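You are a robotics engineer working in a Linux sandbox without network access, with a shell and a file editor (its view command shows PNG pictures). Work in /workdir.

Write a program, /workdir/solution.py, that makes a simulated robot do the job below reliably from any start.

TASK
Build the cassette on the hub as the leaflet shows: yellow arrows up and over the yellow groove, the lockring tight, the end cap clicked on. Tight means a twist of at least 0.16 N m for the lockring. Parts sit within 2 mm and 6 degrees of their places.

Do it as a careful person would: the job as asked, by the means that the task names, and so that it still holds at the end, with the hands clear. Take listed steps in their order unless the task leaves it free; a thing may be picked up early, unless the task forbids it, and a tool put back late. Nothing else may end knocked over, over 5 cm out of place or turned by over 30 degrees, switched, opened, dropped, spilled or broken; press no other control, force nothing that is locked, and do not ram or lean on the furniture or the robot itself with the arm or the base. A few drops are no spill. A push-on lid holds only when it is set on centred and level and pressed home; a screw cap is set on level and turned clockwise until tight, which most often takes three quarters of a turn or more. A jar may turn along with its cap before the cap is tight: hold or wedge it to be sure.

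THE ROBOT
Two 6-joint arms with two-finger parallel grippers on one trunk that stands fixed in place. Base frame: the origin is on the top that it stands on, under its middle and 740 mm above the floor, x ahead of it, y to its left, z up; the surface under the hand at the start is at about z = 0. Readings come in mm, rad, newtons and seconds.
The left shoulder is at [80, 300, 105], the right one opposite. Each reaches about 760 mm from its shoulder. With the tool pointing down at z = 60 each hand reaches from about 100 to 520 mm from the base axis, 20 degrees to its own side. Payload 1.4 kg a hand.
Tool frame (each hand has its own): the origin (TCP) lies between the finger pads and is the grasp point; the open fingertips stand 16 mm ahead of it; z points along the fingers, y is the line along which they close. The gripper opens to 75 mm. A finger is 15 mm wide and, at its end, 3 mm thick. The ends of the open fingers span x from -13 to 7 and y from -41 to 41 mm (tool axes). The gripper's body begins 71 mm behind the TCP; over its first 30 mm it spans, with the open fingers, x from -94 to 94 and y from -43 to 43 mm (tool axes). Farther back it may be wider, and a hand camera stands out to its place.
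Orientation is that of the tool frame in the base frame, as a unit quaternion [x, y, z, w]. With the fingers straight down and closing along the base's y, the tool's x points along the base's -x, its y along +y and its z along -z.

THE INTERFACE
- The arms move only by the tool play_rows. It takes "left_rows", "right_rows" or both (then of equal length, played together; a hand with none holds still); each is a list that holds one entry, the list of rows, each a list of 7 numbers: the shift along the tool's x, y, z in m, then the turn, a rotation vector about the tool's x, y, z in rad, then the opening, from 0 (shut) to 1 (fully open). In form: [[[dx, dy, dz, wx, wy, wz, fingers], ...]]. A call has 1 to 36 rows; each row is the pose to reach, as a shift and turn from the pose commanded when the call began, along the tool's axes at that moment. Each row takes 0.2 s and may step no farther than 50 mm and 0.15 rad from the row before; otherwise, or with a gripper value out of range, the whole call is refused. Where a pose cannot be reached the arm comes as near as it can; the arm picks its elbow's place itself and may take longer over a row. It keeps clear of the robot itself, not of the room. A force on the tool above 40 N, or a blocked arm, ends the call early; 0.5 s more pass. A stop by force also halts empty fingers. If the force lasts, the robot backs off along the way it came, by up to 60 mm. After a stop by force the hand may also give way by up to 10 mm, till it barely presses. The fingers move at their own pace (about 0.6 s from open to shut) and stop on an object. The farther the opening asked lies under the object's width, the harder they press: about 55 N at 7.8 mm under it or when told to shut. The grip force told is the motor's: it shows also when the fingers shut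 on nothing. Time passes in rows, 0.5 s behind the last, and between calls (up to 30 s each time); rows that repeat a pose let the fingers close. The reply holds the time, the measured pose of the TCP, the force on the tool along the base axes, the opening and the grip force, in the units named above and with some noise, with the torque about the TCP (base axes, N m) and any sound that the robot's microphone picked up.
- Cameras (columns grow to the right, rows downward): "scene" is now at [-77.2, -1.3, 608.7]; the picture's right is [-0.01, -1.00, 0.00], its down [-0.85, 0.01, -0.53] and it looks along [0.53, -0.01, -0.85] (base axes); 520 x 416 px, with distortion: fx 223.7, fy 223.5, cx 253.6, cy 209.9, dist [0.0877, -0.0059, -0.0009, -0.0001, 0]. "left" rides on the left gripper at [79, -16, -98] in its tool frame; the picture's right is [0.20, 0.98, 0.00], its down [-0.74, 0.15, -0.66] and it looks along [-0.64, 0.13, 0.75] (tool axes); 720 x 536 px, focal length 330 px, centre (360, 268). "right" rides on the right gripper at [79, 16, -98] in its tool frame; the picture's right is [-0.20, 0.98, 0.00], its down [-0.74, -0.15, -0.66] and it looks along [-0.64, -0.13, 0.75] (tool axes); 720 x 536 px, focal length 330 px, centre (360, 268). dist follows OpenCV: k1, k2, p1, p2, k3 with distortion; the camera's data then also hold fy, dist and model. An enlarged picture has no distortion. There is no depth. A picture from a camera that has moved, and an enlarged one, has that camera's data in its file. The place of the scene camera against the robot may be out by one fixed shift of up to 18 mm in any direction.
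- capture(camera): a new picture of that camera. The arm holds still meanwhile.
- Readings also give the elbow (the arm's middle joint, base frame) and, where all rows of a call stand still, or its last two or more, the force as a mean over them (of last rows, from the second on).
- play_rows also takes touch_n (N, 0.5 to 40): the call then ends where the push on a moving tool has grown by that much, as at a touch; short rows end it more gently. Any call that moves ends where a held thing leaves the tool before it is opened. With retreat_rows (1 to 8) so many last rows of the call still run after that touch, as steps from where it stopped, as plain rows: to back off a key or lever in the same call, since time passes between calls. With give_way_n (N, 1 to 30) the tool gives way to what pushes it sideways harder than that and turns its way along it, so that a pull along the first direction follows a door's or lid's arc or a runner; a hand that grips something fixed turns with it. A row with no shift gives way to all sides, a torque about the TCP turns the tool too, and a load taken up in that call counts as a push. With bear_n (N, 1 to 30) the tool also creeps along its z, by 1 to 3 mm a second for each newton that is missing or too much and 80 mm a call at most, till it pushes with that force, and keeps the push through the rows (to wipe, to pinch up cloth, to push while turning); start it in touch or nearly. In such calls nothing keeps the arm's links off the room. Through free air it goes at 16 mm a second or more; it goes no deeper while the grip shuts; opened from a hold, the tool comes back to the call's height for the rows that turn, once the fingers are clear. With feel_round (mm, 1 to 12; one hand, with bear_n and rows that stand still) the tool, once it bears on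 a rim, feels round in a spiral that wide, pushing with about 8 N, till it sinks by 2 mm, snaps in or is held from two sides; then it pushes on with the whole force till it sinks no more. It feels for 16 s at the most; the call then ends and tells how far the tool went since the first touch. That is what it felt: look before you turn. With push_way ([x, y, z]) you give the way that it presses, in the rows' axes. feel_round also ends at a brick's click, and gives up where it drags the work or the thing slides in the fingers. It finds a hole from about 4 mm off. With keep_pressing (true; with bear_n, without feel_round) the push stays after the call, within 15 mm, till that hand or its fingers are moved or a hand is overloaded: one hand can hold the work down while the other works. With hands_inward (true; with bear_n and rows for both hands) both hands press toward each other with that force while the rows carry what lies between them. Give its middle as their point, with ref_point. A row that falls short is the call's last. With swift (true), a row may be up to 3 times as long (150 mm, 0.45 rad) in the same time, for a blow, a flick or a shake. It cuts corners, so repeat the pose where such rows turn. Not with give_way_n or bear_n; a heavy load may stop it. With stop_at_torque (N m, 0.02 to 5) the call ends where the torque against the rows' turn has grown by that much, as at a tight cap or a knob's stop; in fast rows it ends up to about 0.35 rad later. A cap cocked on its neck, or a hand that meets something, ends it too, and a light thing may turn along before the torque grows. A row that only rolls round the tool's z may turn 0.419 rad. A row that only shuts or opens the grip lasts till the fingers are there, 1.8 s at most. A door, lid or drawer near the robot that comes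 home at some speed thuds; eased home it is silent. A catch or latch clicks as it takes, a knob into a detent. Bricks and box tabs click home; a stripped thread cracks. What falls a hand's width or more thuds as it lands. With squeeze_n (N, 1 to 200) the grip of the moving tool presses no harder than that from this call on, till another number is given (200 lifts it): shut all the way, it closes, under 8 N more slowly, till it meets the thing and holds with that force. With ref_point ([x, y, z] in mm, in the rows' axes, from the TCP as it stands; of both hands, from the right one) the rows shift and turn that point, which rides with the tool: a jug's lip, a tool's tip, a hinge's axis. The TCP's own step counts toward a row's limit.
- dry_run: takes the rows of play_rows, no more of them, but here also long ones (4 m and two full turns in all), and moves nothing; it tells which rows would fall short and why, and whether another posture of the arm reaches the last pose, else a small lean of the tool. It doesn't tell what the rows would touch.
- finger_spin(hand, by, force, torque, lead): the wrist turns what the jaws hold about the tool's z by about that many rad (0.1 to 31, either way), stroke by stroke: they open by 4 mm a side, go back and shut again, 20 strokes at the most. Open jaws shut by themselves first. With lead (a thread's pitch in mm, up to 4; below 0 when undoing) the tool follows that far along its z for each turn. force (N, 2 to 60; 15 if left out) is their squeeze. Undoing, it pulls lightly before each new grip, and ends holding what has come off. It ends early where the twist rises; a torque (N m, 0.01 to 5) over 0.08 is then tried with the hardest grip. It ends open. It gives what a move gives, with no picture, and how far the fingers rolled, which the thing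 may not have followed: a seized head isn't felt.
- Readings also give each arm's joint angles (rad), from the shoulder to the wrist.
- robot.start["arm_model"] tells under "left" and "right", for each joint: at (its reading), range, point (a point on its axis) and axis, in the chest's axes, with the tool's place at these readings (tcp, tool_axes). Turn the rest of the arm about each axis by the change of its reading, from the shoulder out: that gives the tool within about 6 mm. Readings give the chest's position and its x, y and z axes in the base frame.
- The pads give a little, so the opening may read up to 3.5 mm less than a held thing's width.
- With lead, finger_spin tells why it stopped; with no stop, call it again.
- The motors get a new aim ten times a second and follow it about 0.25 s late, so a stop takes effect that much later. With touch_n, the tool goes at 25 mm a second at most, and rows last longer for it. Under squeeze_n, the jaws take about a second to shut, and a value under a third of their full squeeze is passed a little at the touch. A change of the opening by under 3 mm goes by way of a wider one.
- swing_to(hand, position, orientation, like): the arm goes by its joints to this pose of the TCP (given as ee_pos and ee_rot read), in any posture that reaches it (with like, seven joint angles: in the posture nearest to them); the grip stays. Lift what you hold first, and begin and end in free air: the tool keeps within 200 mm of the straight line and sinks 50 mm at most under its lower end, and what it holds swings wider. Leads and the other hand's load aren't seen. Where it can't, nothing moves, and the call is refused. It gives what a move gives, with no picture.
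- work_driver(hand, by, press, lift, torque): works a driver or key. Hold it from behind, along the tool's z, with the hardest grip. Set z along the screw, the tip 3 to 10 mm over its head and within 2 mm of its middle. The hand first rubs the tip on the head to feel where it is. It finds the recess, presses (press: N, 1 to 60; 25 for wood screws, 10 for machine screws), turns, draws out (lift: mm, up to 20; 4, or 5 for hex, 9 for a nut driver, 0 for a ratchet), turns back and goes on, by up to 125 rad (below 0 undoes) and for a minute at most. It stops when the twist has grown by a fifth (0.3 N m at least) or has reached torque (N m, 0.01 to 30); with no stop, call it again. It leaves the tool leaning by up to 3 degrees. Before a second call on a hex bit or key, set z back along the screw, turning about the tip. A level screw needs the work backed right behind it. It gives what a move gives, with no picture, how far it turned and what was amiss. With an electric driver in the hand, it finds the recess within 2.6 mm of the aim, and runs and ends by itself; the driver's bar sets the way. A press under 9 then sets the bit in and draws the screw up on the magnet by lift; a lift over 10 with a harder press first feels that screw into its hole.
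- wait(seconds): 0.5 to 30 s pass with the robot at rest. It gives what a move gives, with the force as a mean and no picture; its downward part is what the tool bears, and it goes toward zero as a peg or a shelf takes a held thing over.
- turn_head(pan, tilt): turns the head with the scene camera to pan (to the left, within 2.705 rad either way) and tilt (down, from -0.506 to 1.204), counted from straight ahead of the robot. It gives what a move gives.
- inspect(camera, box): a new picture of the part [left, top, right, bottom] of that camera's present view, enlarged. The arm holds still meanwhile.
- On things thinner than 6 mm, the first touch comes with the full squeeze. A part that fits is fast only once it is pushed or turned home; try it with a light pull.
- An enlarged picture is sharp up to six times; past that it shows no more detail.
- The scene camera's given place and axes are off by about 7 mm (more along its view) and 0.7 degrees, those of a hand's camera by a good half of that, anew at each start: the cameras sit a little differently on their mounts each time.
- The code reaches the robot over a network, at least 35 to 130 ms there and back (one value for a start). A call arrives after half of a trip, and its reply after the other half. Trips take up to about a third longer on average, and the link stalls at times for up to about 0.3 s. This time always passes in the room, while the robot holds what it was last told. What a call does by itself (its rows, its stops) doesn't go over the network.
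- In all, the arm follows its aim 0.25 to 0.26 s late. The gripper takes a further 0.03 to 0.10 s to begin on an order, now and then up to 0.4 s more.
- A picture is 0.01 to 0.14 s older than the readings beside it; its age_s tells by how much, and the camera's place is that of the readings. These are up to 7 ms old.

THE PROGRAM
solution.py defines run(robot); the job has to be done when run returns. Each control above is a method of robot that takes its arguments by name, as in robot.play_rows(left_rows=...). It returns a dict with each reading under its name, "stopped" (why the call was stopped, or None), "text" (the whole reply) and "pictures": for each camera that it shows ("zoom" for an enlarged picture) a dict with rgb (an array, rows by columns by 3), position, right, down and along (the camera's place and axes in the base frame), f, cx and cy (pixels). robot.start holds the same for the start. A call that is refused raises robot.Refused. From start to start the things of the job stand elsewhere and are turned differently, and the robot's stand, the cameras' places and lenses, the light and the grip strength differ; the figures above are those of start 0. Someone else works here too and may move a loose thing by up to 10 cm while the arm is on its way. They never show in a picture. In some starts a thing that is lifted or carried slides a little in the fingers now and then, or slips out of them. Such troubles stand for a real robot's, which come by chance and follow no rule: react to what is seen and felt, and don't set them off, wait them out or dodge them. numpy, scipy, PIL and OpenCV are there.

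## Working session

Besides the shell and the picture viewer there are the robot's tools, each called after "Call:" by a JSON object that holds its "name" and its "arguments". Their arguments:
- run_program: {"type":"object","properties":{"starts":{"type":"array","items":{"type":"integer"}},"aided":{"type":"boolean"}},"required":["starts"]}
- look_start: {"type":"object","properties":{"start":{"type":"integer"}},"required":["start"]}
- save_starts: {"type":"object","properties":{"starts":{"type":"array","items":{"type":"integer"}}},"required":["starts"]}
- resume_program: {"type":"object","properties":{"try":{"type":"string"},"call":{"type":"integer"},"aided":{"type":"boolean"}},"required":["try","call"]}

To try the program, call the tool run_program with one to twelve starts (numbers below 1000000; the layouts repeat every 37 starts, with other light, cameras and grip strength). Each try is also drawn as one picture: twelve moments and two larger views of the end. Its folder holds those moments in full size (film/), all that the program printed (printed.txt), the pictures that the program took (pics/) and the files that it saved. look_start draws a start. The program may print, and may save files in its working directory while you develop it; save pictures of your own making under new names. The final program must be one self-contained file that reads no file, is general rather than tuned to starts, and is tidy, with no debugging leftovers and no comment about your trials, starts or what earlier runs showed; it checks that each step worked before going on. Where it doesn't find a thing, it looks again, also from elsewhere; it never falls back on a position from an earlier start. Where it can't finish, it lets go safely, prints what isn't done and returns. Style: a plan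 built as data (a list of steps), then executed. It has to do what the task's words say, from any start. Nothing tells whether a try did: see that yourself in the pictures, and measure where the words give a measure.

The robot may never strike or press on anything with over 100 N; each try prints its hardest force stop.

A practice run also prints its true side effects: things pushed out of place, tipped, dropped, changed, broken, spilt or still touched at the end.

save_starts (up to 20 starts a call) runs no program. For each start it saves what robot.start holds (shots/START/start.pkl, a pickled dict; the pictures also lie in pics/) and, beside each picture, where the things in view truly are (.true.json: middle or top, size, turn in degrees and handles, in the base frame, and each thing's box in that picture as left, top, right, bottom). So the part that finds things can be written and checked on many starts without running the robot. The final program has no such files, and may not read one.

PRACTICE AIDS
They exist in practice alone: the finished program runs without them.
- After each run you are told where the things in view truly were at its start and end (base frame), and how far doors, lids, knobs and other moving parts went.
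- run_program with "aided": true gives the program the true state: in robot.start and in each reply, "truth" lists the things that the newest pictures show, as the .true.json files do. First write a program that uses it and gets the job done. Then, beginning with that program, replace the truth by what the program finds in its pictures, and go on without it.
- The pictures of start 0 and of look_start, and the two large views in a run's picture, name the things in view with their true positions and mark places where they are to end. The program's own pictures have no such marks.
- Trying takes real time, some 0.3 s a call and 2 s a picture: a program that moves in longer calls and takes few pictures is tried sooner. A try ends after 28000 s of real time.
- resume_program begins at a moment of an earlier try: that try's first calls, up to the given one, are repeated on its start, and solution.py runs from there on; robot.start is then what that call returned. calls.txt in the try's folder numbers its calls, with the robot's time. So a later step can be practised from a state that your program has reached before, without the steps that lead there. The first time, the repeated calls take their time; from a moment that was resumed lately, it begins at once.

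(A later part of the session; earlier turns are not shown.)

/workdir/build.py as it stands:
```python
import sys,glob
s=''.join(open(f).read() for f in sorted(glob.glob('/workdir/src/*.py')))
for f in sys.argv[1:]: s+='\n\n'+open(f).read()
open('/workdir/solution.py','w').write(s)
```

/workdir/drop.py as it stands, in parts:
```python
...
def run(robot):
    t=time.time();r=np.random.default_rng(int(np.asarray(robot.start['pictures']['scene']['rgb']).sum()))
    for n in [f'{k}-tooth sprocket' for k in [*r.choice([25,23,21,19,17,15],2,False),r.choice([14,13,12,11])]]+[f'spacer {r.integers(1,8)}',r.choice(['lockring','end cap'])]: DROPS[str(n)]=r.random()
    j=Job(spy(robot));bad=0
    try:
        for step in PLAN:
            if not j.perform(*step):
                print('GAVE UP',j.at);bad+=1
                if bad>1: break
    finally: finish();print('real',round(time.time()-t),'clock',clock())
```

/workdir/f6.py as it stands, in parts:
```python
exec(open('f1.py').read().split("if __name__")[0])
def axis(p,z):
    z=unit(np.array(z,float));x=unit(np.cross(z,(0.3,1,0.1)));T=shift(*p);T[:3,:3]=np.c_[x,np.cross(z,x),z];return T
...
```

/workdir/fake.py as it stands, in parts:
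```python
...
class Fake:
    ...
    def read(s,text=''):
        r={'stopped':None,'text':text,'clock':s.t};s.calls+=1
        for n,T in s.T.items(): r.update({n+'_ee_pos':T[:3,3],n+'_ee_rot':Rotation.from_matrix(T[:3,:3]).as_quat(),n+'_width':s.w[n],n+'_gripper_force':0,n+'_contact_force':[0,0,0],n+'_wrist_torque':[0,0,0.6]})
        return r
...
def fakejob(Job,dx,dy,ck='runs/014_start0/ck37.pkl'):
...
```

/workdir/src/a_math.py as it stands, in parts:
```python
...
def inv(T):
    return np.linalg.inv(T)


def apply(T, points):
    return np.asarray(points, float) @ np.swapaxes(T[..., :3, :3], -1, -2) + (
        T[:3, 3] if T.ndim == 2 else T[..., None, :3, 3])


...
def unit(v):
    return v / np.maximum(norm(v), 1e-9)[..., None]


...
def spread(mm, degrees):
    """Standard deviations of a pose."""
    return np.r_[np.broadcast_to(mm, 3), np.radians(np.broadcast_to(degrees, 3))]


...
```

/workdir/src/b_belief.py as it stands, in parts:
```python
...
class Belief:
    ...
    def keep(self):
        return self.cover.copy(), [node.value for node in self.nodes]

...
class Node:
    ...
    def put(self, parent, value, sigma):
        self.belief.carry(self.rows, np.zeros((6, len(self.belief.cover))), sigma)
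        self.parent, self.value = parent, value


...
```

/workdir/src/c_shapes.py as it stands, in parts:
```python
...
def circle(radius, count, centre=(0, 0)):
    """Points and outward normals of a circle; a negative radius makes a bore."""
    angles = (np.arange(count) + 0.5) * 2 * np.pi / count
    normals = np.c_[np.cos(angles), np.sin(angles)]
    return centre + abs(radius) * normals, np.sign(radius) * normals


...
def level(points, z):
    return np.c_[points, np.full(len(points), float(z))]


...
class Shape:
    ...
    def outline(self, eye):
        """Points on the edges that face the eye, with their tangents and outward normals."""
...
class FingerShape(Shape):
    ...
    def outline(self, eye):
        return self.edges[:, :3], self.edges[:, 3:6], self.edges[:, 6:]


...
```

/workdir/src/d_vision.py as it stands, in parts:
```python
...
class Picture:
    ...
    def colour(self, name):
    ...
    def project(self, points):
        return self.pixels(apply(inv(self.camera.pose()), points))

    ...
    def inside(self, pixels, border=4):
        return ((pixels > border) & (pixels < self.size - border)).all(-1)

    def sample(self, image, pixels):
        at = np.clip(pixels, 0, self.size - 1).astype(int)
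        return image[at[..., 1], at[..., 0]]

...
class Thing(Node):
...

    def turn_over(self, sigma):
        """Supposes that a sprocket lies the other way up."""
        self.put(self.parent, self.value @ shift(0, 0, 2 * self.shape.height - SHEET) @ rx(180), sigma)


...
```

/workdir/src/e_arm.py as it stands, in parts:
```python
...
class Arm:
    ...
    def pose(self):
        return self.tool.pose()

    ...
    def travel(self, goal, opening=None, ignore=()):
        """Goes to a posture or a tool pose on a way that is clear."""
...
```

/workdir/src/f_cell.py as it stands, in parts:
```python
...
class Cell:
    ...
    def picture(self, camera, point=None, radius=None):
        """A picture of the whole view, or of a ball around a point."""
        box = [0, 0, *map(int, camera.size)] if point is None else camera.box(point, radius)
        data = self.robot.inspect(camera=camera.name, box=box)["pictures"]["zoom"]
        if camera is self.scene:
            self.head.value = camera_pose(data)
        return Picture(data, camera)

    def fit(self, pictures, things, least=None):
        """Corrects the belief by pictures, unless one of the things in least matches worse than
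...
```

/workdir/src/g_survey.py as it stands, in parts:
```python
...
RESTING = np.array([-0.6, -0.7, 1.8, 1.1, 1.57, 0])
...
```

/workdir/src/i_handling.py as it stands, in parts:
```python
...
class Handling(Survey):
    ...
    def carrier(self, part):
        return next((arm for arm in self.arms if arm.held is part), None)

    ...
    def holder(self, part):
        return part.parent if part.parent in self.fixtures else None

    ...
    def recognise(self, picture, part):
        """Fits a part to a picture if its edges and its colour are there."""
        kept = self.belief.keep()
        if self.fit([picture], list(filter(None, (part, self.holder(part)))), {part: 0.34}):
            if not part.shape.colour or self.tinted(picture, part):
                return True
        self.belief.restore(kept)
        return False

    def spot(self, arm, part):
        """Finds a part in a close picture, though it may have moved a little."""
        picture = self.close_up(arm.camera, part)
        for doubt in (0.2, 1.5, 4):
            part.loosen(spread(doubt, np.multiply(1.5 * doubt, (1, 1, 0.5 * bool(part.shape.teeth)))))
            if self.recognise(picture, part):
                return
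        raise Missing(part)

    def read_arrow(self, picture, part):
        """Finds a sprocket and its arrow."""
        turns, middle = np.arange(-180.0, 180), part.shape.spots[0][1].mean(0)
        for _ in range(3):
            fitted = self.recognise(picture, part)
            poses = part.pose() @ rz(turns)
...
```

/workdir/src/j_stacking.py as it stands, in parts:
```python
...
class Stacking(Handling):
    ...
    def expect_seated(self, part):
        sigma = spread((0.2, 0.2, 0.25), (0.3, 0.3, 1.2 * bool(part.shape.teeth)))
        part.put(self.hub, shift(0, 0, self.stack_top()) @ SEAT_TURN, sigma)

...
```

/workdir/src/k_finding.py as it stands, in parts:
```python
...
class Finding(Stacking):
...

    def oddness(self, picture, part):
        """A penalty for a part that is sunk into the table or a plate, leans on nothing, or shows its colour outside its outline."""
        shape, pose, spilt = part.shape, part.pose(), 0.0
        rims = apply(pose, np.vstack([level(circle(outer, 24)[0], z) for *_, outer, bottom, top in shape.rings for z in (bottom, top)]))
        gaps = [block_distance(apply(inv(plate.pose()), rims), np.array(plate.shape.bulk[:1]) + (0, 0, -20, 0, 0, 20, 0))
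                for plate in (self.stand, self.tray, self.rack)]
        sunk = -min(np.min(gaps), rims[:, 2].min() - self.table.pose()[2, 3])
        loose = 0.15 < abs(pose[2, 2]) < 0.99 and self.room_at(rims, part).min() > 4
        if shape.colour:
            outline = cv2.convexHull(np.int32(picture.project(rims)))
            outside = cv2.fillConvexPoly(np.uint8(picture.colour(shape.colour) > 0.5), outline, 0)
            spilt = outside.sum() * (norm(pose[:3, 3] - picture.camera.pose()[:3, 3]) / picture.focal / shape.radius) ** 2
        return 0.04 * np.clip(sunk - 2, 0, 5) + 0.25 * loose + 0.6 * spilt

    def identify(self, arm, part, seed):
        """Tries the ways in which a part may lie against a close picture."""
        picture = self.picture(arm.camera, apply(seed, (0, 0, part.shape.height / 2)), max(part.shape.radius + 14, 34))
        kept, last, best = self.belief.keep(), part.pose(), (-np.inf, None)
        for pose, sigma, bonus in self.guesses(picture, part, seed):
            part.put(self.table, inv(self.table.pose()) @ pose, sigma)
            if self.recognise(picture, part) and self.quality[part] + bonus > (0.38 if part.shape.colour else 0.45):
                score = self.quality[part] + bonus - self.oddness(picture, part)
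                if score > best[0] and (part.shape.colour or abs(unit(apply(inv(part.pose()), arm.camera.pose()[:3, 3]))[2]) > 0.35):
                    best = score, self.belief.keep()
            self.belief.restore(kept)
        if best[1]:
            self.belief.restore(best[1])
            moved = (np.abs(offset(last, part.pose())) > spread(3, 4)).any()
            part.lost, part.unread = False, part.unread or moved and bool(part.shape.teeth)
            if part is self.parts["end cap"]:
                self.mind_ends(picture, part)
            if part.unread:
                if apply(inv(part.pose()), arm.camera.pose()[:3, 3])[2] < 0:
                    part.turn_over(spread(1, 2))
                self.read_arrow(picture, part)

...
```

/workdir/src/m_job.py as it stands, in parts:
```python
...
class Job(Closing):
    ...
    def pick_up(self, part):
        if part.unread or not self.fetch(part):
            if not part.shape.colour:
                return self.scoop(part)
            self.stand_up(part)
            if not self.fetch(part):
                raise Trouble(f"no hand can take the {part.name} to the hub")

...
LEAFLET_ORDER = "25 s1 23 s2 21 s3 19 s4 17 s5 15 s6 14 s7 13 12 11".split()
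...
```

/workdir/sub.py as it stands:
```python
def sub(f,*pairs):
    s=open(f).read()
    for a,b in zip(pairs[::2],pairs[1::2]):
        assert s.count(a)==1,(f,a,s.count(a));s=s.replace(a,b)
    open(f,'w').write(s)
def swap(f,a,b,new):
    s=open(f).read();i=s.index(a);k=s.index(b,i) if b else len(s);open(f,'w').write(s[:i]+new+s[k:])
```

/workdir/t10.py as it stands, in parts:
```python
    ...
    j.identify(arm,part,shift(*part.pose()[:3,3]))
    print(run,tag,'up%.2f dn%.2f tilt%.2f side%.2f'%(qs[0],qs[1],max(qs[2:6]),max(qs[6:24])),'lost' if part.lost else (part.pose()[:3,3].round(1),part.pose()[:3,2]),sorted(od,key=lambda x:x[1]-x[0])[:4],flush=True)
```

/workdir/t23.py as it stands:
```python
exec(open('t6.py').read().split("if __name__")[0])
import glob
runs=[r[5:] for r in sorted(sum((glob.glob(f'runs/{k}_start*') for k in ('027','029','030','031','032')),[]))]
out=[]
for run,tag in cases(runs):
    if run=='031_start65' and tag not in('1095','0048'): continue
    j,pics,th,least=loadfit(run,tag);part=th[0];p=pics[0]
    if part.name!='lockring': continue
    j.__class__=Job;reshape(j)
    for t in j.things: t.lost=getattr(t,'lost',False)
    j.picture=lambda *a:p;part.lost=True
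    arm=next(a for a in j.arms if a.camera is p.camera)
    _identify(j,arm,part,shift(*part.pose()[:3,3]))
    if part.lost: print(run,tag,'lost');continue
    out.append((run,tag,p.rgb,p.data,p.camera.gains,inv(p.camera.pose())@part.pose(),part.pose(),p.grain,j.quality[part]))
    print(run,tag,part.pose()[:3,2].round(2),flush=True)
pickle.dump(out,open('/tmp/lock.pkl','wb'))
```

```bash
cd /workdir && cat > /tmp/e.py <<'E'
exec(open('sub.py').read())
sub('src/i_handling.py',
'''        """Fits a part to a picture if its edges and its colour are there."""
        kept = self.belief.keep()
        if self.fit([picture], list(filter(None, (part, self.holder(part)))), {part: 0.34}):
''',
'''        """Fits a part to a picture if its edges and its colour are there. Many of the lockring's
        edges are faint unless it is seen from above."""
        kept, faint = self.belief.keep(), part.shape.threaded and part.seen_from(picture.camera)[2] < 0.5
        if self.fit([picture], list(filter(None, (part, self.holder(part)))), {part: 0.27 if faint else 0.34}):
''')
sub('src/d_vision.py',
'''    def turn_over(self, sigma):
''',
'''    def seen_from(self, camera):
        """The direction of a camera, in the thing's axes."""
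        return unit(apply(inv(self.pose()), camera.pose()[:3, 3]))

    def turn_over(self, sigma):
''')
sub('src/k_finding.py',
'''    def oddness(self, picture, part):
        """A penalty for a part that is sunk into the table or a plate, leans on nothing, or shows its colour outside its outline."""
''',
'''    def stepped(self, picture, part):
        """Whether the lockring shows a step where its top should be plain."""
        pixels = picture.project(apply(part.pose(), np.array([level(circle(radius, 72)[0], 12) for radius in np.arange(12.8, 18.1, 0.2)])))
        shown = (picture.inside(pixels) & (picture.sample(picture.colour("purple"), pixels) > 0.5)).all(0)
        tones = picture.sample(cv2.GaussianBlur(picture.tone.sum(2), (0, 0), 1.5), pixels)[:, shown]
        return shown.sum() > 24 and np.percentile(np.abs(tones[:-8] + tones[8:] - 2 * tones[4:-4]).max(0), 70) > 1.3

    def oddness(self, picture, part):
        """A penalty for a part that is sunk into the table or a plate, leans on nothing, shows its
        colour outside its outline or shows the wrong face."""
''',
'''        return 0.04 * np.clip(sunk - 2, 0, 5) + 0.25 * loose + 0.6 * spilt
''',
'''        wrong_face = shape.threaded and part.seen_from(picture.camera)[2] > 0.5 and self.stepped(picture, part)
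        return 0.04 * np.clip(sunk - 2, 0, 5) + 0.25 * loose + 0.6 * spilt + 0.25 * wrong_face
''',
'''            if self.recognise(picture, part) and self.quality[part] + bonus > (0.38 if part.shape.colour else 0.45):
                score = self.quality[part] + bonus - self.oddness(picture, part)
                if score > best[0] and (part.shape.colour or abs(unit(apply(inv(part.pose()), arm.camera.pose()[:3, 3]))[2]) > 0.35):
                    best = score, self.belief.keep()
''',
'''            if self.recognise(picture, part):
                quality, oddness = self.quality[part] + bonus, self.oddness(picture, part)
                if part.shape.colour:
                    sound = quality > 0.38 or part.shape.threaded and oddness < 0.1
                else:
                    sound = quality > 0.45 and abs(part.seen_from(arm.camera)[2]) > 0.35
                if sound and quality - oddness > best[0]:
                    best = quality - oddness, self.belief.keep()
''',
'''                if apply(inv(part.pose()), arm.camera.pose()[:3, 3])[2] < 0:
''',
'''                if part.seen_from(arm.camera)[2] < 0:
''')
E
python /tmp/e.py && sed -i 's/max(qs\[6:24\]))/max(qs[6:24],key=abs))/' t10.py && timeout 550 python t10.py lock 031_start60 031_start65 2>&1 | cut -c1-220
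```

```text
031_start60 0048 up0.54 dn-0.23 tilt0.54 side-0.17 (array([ 395. , -457.7,   -0.3]), array([-0.  ,  0.01,  1.  ])) [(0.54, 0.01), (0.54, 0.01), (0.53, 0.01), (0.51, 0.02)]
031_start60 1047 up0.46 dn0.38 tilt0.40 side-0.17 (array([ 420.9, -384.3,   13.7]), array([-0.01, -0.  , -1.  ])) [(0.38, 0.08), (0.46, 0.3), (0.4, 0.45)]
031_start60 1055 up0.34 dn0.30 tilt-0.19 side-0.13 (array([ 420.4, -384.3,   15.2]), array([-0.  , -0.01, -1.  ])) [(0.3, 0.04), (0.34, 0.34)]
031_start60 1097 up0.38 dn0.34 tilt0.35 side-0.16 (array([ 148.8, -130.7,   12.7]), array([-0.02,  0.02, -1.  ])) [(0.34, 0.02), (0.38, 0.36), (0.35, 0.41)]
031_start60 1103 up0.38 dn0.36 tilt-0.24 side-0.17 (array([ 149.4, -130.6,   13. ]), array([-0.01,  0.02, -1.  ])) [(0.36, 0.03), (0.38, 0.33)]
031_start65 0048 up0.47 dn-0.06 tilt-0.03 side0.35 (array([ 433.3, -134. ,    4.4]), array([ 0., -0.,  1.])) [(0.47, 0.03), (0.35, 0.06)]
031_start65 0969 up-0.18 dn-0.18 tilt-0.12 side-0.44 lost []
031_start65 0981 up-0.11 dn-0.13 tilt-0.11 side-0.25 lost []
031_start65 0982 up-0.11 dn-0.10 tilt-0.12 side-0.43 lost []
031_start65 0989 up-0.12 dn-0.16 tilt-0.12 side0.33 (array([  49.6, -414.1,   20.9]), array([ 0.73, -0.68,  0.1 ])) [(0.27, 0.02), (0.3, 0.54), (0.33, 0.66)]
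031_start65 0990 up-0.13 dn-0.10 tilt-0.11 side-0.29 lost []
031_start65 1001 up-0.12 dn-0.14 tilt-0.12 side-0.25 lost []
031_start65 1002 up-0.15 dn-0.13 tilt-0.13 side-0.21 lost []
031_start65 1007 up-0.14 dn-0.14 tilt-0.10 side0.30 lost [(0.3, 0.91)]
031_start65 1008 up-0.13 dn-0.14 tilt-0.10 side-0.21 lost []
031_start65 1013 up-0.10 dn-0.12 tilt-0.13 side-0.26 lost []
031_start65 1023 up-0.12 dn-0.12 tilt-0.13 side0.32 lost [(0.32, 0.87)]
031_start65 1024 up-0.11 dn-0.08 tilt-0.11 side-0.21 lost []
031_start65 1029 up-0.12 dn-0.11 tilt-0.12 side-0.26 lost []
031_start65 1030 up-0.13 dn-0.11 tilt-0.09 side-0.19 lost []
031_start65 1039 up-0.14 dn-0.13 tilt-0.10 side-0.30 lost []
031_start65 1040 up-0.09 dn-0.12 tilt-0.11 side-0.44 lost [(0.36, 0.66)]
031_start65 1045 up-0.14 dn-0.11 tilt-0.14 side-0.25 lost []
031_start65 1046 up-0.10 dn-0.09 tilt-0.11 side-0.28 lost []
031_start65 1051 up-0.12 dn-0.13 tilt-0.12 side-0.39 lost [(0.33, 0.88)]
031_start65 1052 up-0.09 dn-0.09 tilt-0.10 side-0.36 lost []
031_start65 1057 up-0.12 dn-0.12 tilt-0.11 side0.29 (array([  48.8, -415.4,   22.1]), array([ 0.83, -0.55, -0.08])) [(0.29, 0.07), (0.29, 0.07)]
031_start65 1058 up-0.11 dn-0.14 tilt-0.12 side-0.26 lost []
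031_start65 1061 up-0.11 dn-0.08 tilt-0.10 side-0.18 lost []
031_start65 1071 up-0.11 dn-0.12 tilt-0.12 side-0.23 lost []
031_start65 1072 up-0.10 dn-0.10 tilt-0.12 side-0.26 lost []
031_start65 1077 up-0.13 dn-0.14 tilt-0.12 side0.32 lost [(0.32, 0.56)]
031_start65 1078 up-0.11 dn-0.11 tilt-0.11 side0.42 (array([  46.4, -414.4,   24.9]), array([0.  , 1.  , 0.05])) [(0.42, 0.53)]
031_start65 1084 up-0.14 dn-0.11 tilt-0.15 side0.30 (array([  48.8, -413.2,   22.8]), array([ 0.75, -0.66, -0.04])) [(0.3, 0.05), (0.27, 0.18)]
031_start65 1085 up-0.15 dn-0.14 tilt-0.12 side-0.42 (array([  48.3, -412.2,   24.6]), array([ 0.75, -0.66, -0.07])) [(0.29, 0.01), (0.36, 0.91)]
031_start65 1095 up0.69 dn-0.25 tilt0.69 side-0.16 (array([  45.8, -409.8,    5.9]), array([ 0.02, -0.  ,  1.  ])) [(0.69, 0.02), (0.69, 0.02), (0.42, 0.07)]
```

```bash
cd /workdir && timeout 560 python t23.py 2>&1 | awk '{printf "%s | ", $0} NR%3==0{print ""}' | cut -c1-200; grep -n "apply(inv(part.pose()), picture.camera\|apply(inv(part.pose()), arm.camera" src/*.py
```

```text
027_start44 0048 [0.02 0.   1.  ] | 027_start47 0047 [0.   0.01 1.  ] | 027_start51 0047 [0.09 0.   1.  ] | 
027_start53 0048 [0.44 0.02 0.9 ] | 027_start59 0048 [ 0. -0.  1.] | 027_start67 0047 [0. 0. 1.] | 
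029_start41 0048 [-0.01 -0.    1.  ] | 029_start41 0057 [-0.01 -0.    1.  ] | 029_start43 0048 [0.32 0.   0.95] | 
029_start49 0048 [-0. -0.  1.] | 029_start57 0047 [0.46 0.01 0.89] | 029_start58 0047 [-0.28  0.17  0.95] | 
029_start84 0047 [0. 0. 1.] | 030_start45 0052 [-0.01 -0.    1.  ] | 030_start50 0048 [-0.01  0.    1.  ] | 
030_start52 0052 [-0.    0.01  1.  ] | 030_start52 0745 lost | 030_start52 0746 [0.01 0.   1.  ] | 
030_start68 0048 [-0.  0.  1.] | 030_start78 0048 [-0.01  0.    1.  ] | 030_start96 0048 [0. 0. 1.] | 
031_start121 0047 [0. 0. 1.] | 031_start46 0047 [ 0. -0.  1.] | 031_start48 0048 [0.   0.01 1.  ] | 
031_start48 0825 [0.01 0.   1.  ] | 031_start56 0048 [-0.01  0.    1.  ] | 031_start60 0048 [-0.    0.01  1.  ] | 
031_start60 1047 [-0.01 -0.   -1.  ] | 031_start60 1055 [-0.   -0.01 -1.  ] | 031_start60 1097 [-0.02  0.02 -1.  ] | 
031_start60 1103 [-0.01  0.02 -1.  ] | 031_start65 0048 [ 0. -0.  1.] | 031_start65 1095 [ 0.02 -0.    1.  ] | 
031_start80 0048 [ 0.33 -0.01  0.94] | 031_start94 0048 [0.47 0.01 0.88] | 031_start94 0825 [ 0.01 -0.    1.  ] | 
032_start104 0047 [-0.    0.01  1.  ] | 032_start117 0048 [0.32 0.   0.95] | 032_start131 0048 [0.46 0.   0.89] | 
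032_start133 0048 [0.01 0.   1.  ] | 032_start133 0694 [ 0. -0.  1.] | 032_start158 0047 [-0.    0.01  1.  ] | 
032_start81 0048 [ 0.09 -0.    1.  ] | 032_start83 0047 [0. 0. 1.] | 032_start86 0048 [-0.  0.  1.] | 
032_start88 0047 [0.08 0.01 1.  ] | 032_start90 0047 [0.44 0.02 0.9 ] | 
src/k_finding.py:80:        eye = unit(apply(inv(part.pose()), picture.camera.pose()[:3, 3]) - (0, 0, 8))
```

```bash
cd /workdir && cat > f8.py <<'E'
exec(open('f6.py').read().split("if __name__")[0])
for dx,dy,p,z in ((0,0,(420,-384,12),(0,0,-1)),(0,0,(149,-130,12),(0,0,-1)),(0,0,(250,-20,12),(0,0,-1)),(0,0,(470,-60,12),(0,0,-1)),(0,-350,(250,-380,12),(0,0,-1)),(-100,-350,(380,-420,12),(0,0,-1)),(0,-350,(48,-414,20),(.75,-.66,0)),(0,0,(200,-60,20),(.3,.9,0)),(0,0,(450,20,20),(1,0.2,0))):
    j,f=fakejob(Job,dx,dy);part=j.parts['lockring'];part.put(j.table,axis(p,z),spread(1,1));part.lost=False;j.find=lambda p:None;t=time.time()
    for k in LEAFLET_ORDER: j.expect_seated(j.parts[k])
    for a in j.arms: a.travel(RESTING)
    for k in range(3):
        try: j.pick_up(part);print(dx,dy,p,z,'ok',j.carrier(part).name,'sim',round(f.t),'real',round(time.time()-t));break
        except (Trouble,Missing) as e: print(dx,dy,p,z,'TROUBLE',e,part.pose()[:3,3].round(),part.pose()[:3,2].round(1));part.lost=False
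E
timeout 500 python f8.py 2>&1 | cut -c1-200
```

```text
Traceback (most recent call last):
  File "/workdir/f8.py", line 1, in <module>
    exec(open('f6.py').read().split("if __name__")[0])
    ~~~~^^^^^^^^^^^^^^^^^^^^^^^^^^^^^^^^^^^^^^^^^^^^^^
  File "<string>", line 1
    exec(open('f1.py').read().split("
                                    ^
SyntaxError: unterminated string literal (detected at line 1)
```

```bash
cd /workdir && sed -i '1s/.*/exec(open("f6.py").read().rsplit("if __name__",1)[0])/' f8.py && timeout 500 python f8.py 2>&1 | cut -c1-200
```

```text
0 0 (420, -384, 12) (0, 0, -1) TROUBLE the lockring cannot be stood up where it lay [ 420. -384.   13.] [-0.  0. -1.]
0 0 (420, -384, 12) (0, 0, -1) TROUBLE the lockring cannot be stood up where it lay [ 420. -384.   13.] [-0.  0. -1.]
0 0 (420, -384, 12) (0, 0, -1) TROUBLE the lockring cannot be stood up where it lay [ 420. -384.   13.] [-0.  0. -1.]
0 0 (149, -130, 12) (0, 0, -1) ok right sim 68 real 3
0 0 (250, -20, 12) (0, 0, -1) ok right sim 66 real 2
0 0 (470, -60, 12) (0, 0, -1) ok right sim 67 real 2
0 -350 (250, -380, 12) (0, 0, -1) ok right sim 63 real 2
-100 -350 (380, -420, 12) (0, 0, -1) ok right sim 70 real 2
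0 -350 (48, -414, 20) (0.75, -0.66, 0) ok right sim 15 real 0
0 0 (200, -60, 20) (0.3, 0.9, 0) ok right sim 17 real 0
0 0 (450, 20, 20) (1, 0.2, 0) ok left sim 16 real 0
```

```bash
cd /workdir && sed -i "s/r.choice(\['lockring','end cap'\])\]/'lockring','end cap']/; s/if bad>1: break/if bad>2: break/" drop.py && grep -n "lockring" drop.py | cut -c1-220 && timeout 200 python f1.py 0 | tail -1 && cp -r src old/src_033 && python build.py devlog.py drop.py
```

```text
17:    for n in [f'{k}-tooth sprocket' for k in [*r.choice([25,23,21,19,17,15],2,False),r.choice([14,13,12,11])]]+[f'spacer {r.integers(1,8)}','lockring','end cap']: DROPS[str(n)]=r.random()
0 0 ('stand_clear',) sim 777 calls 325 pics 215 real 19
```

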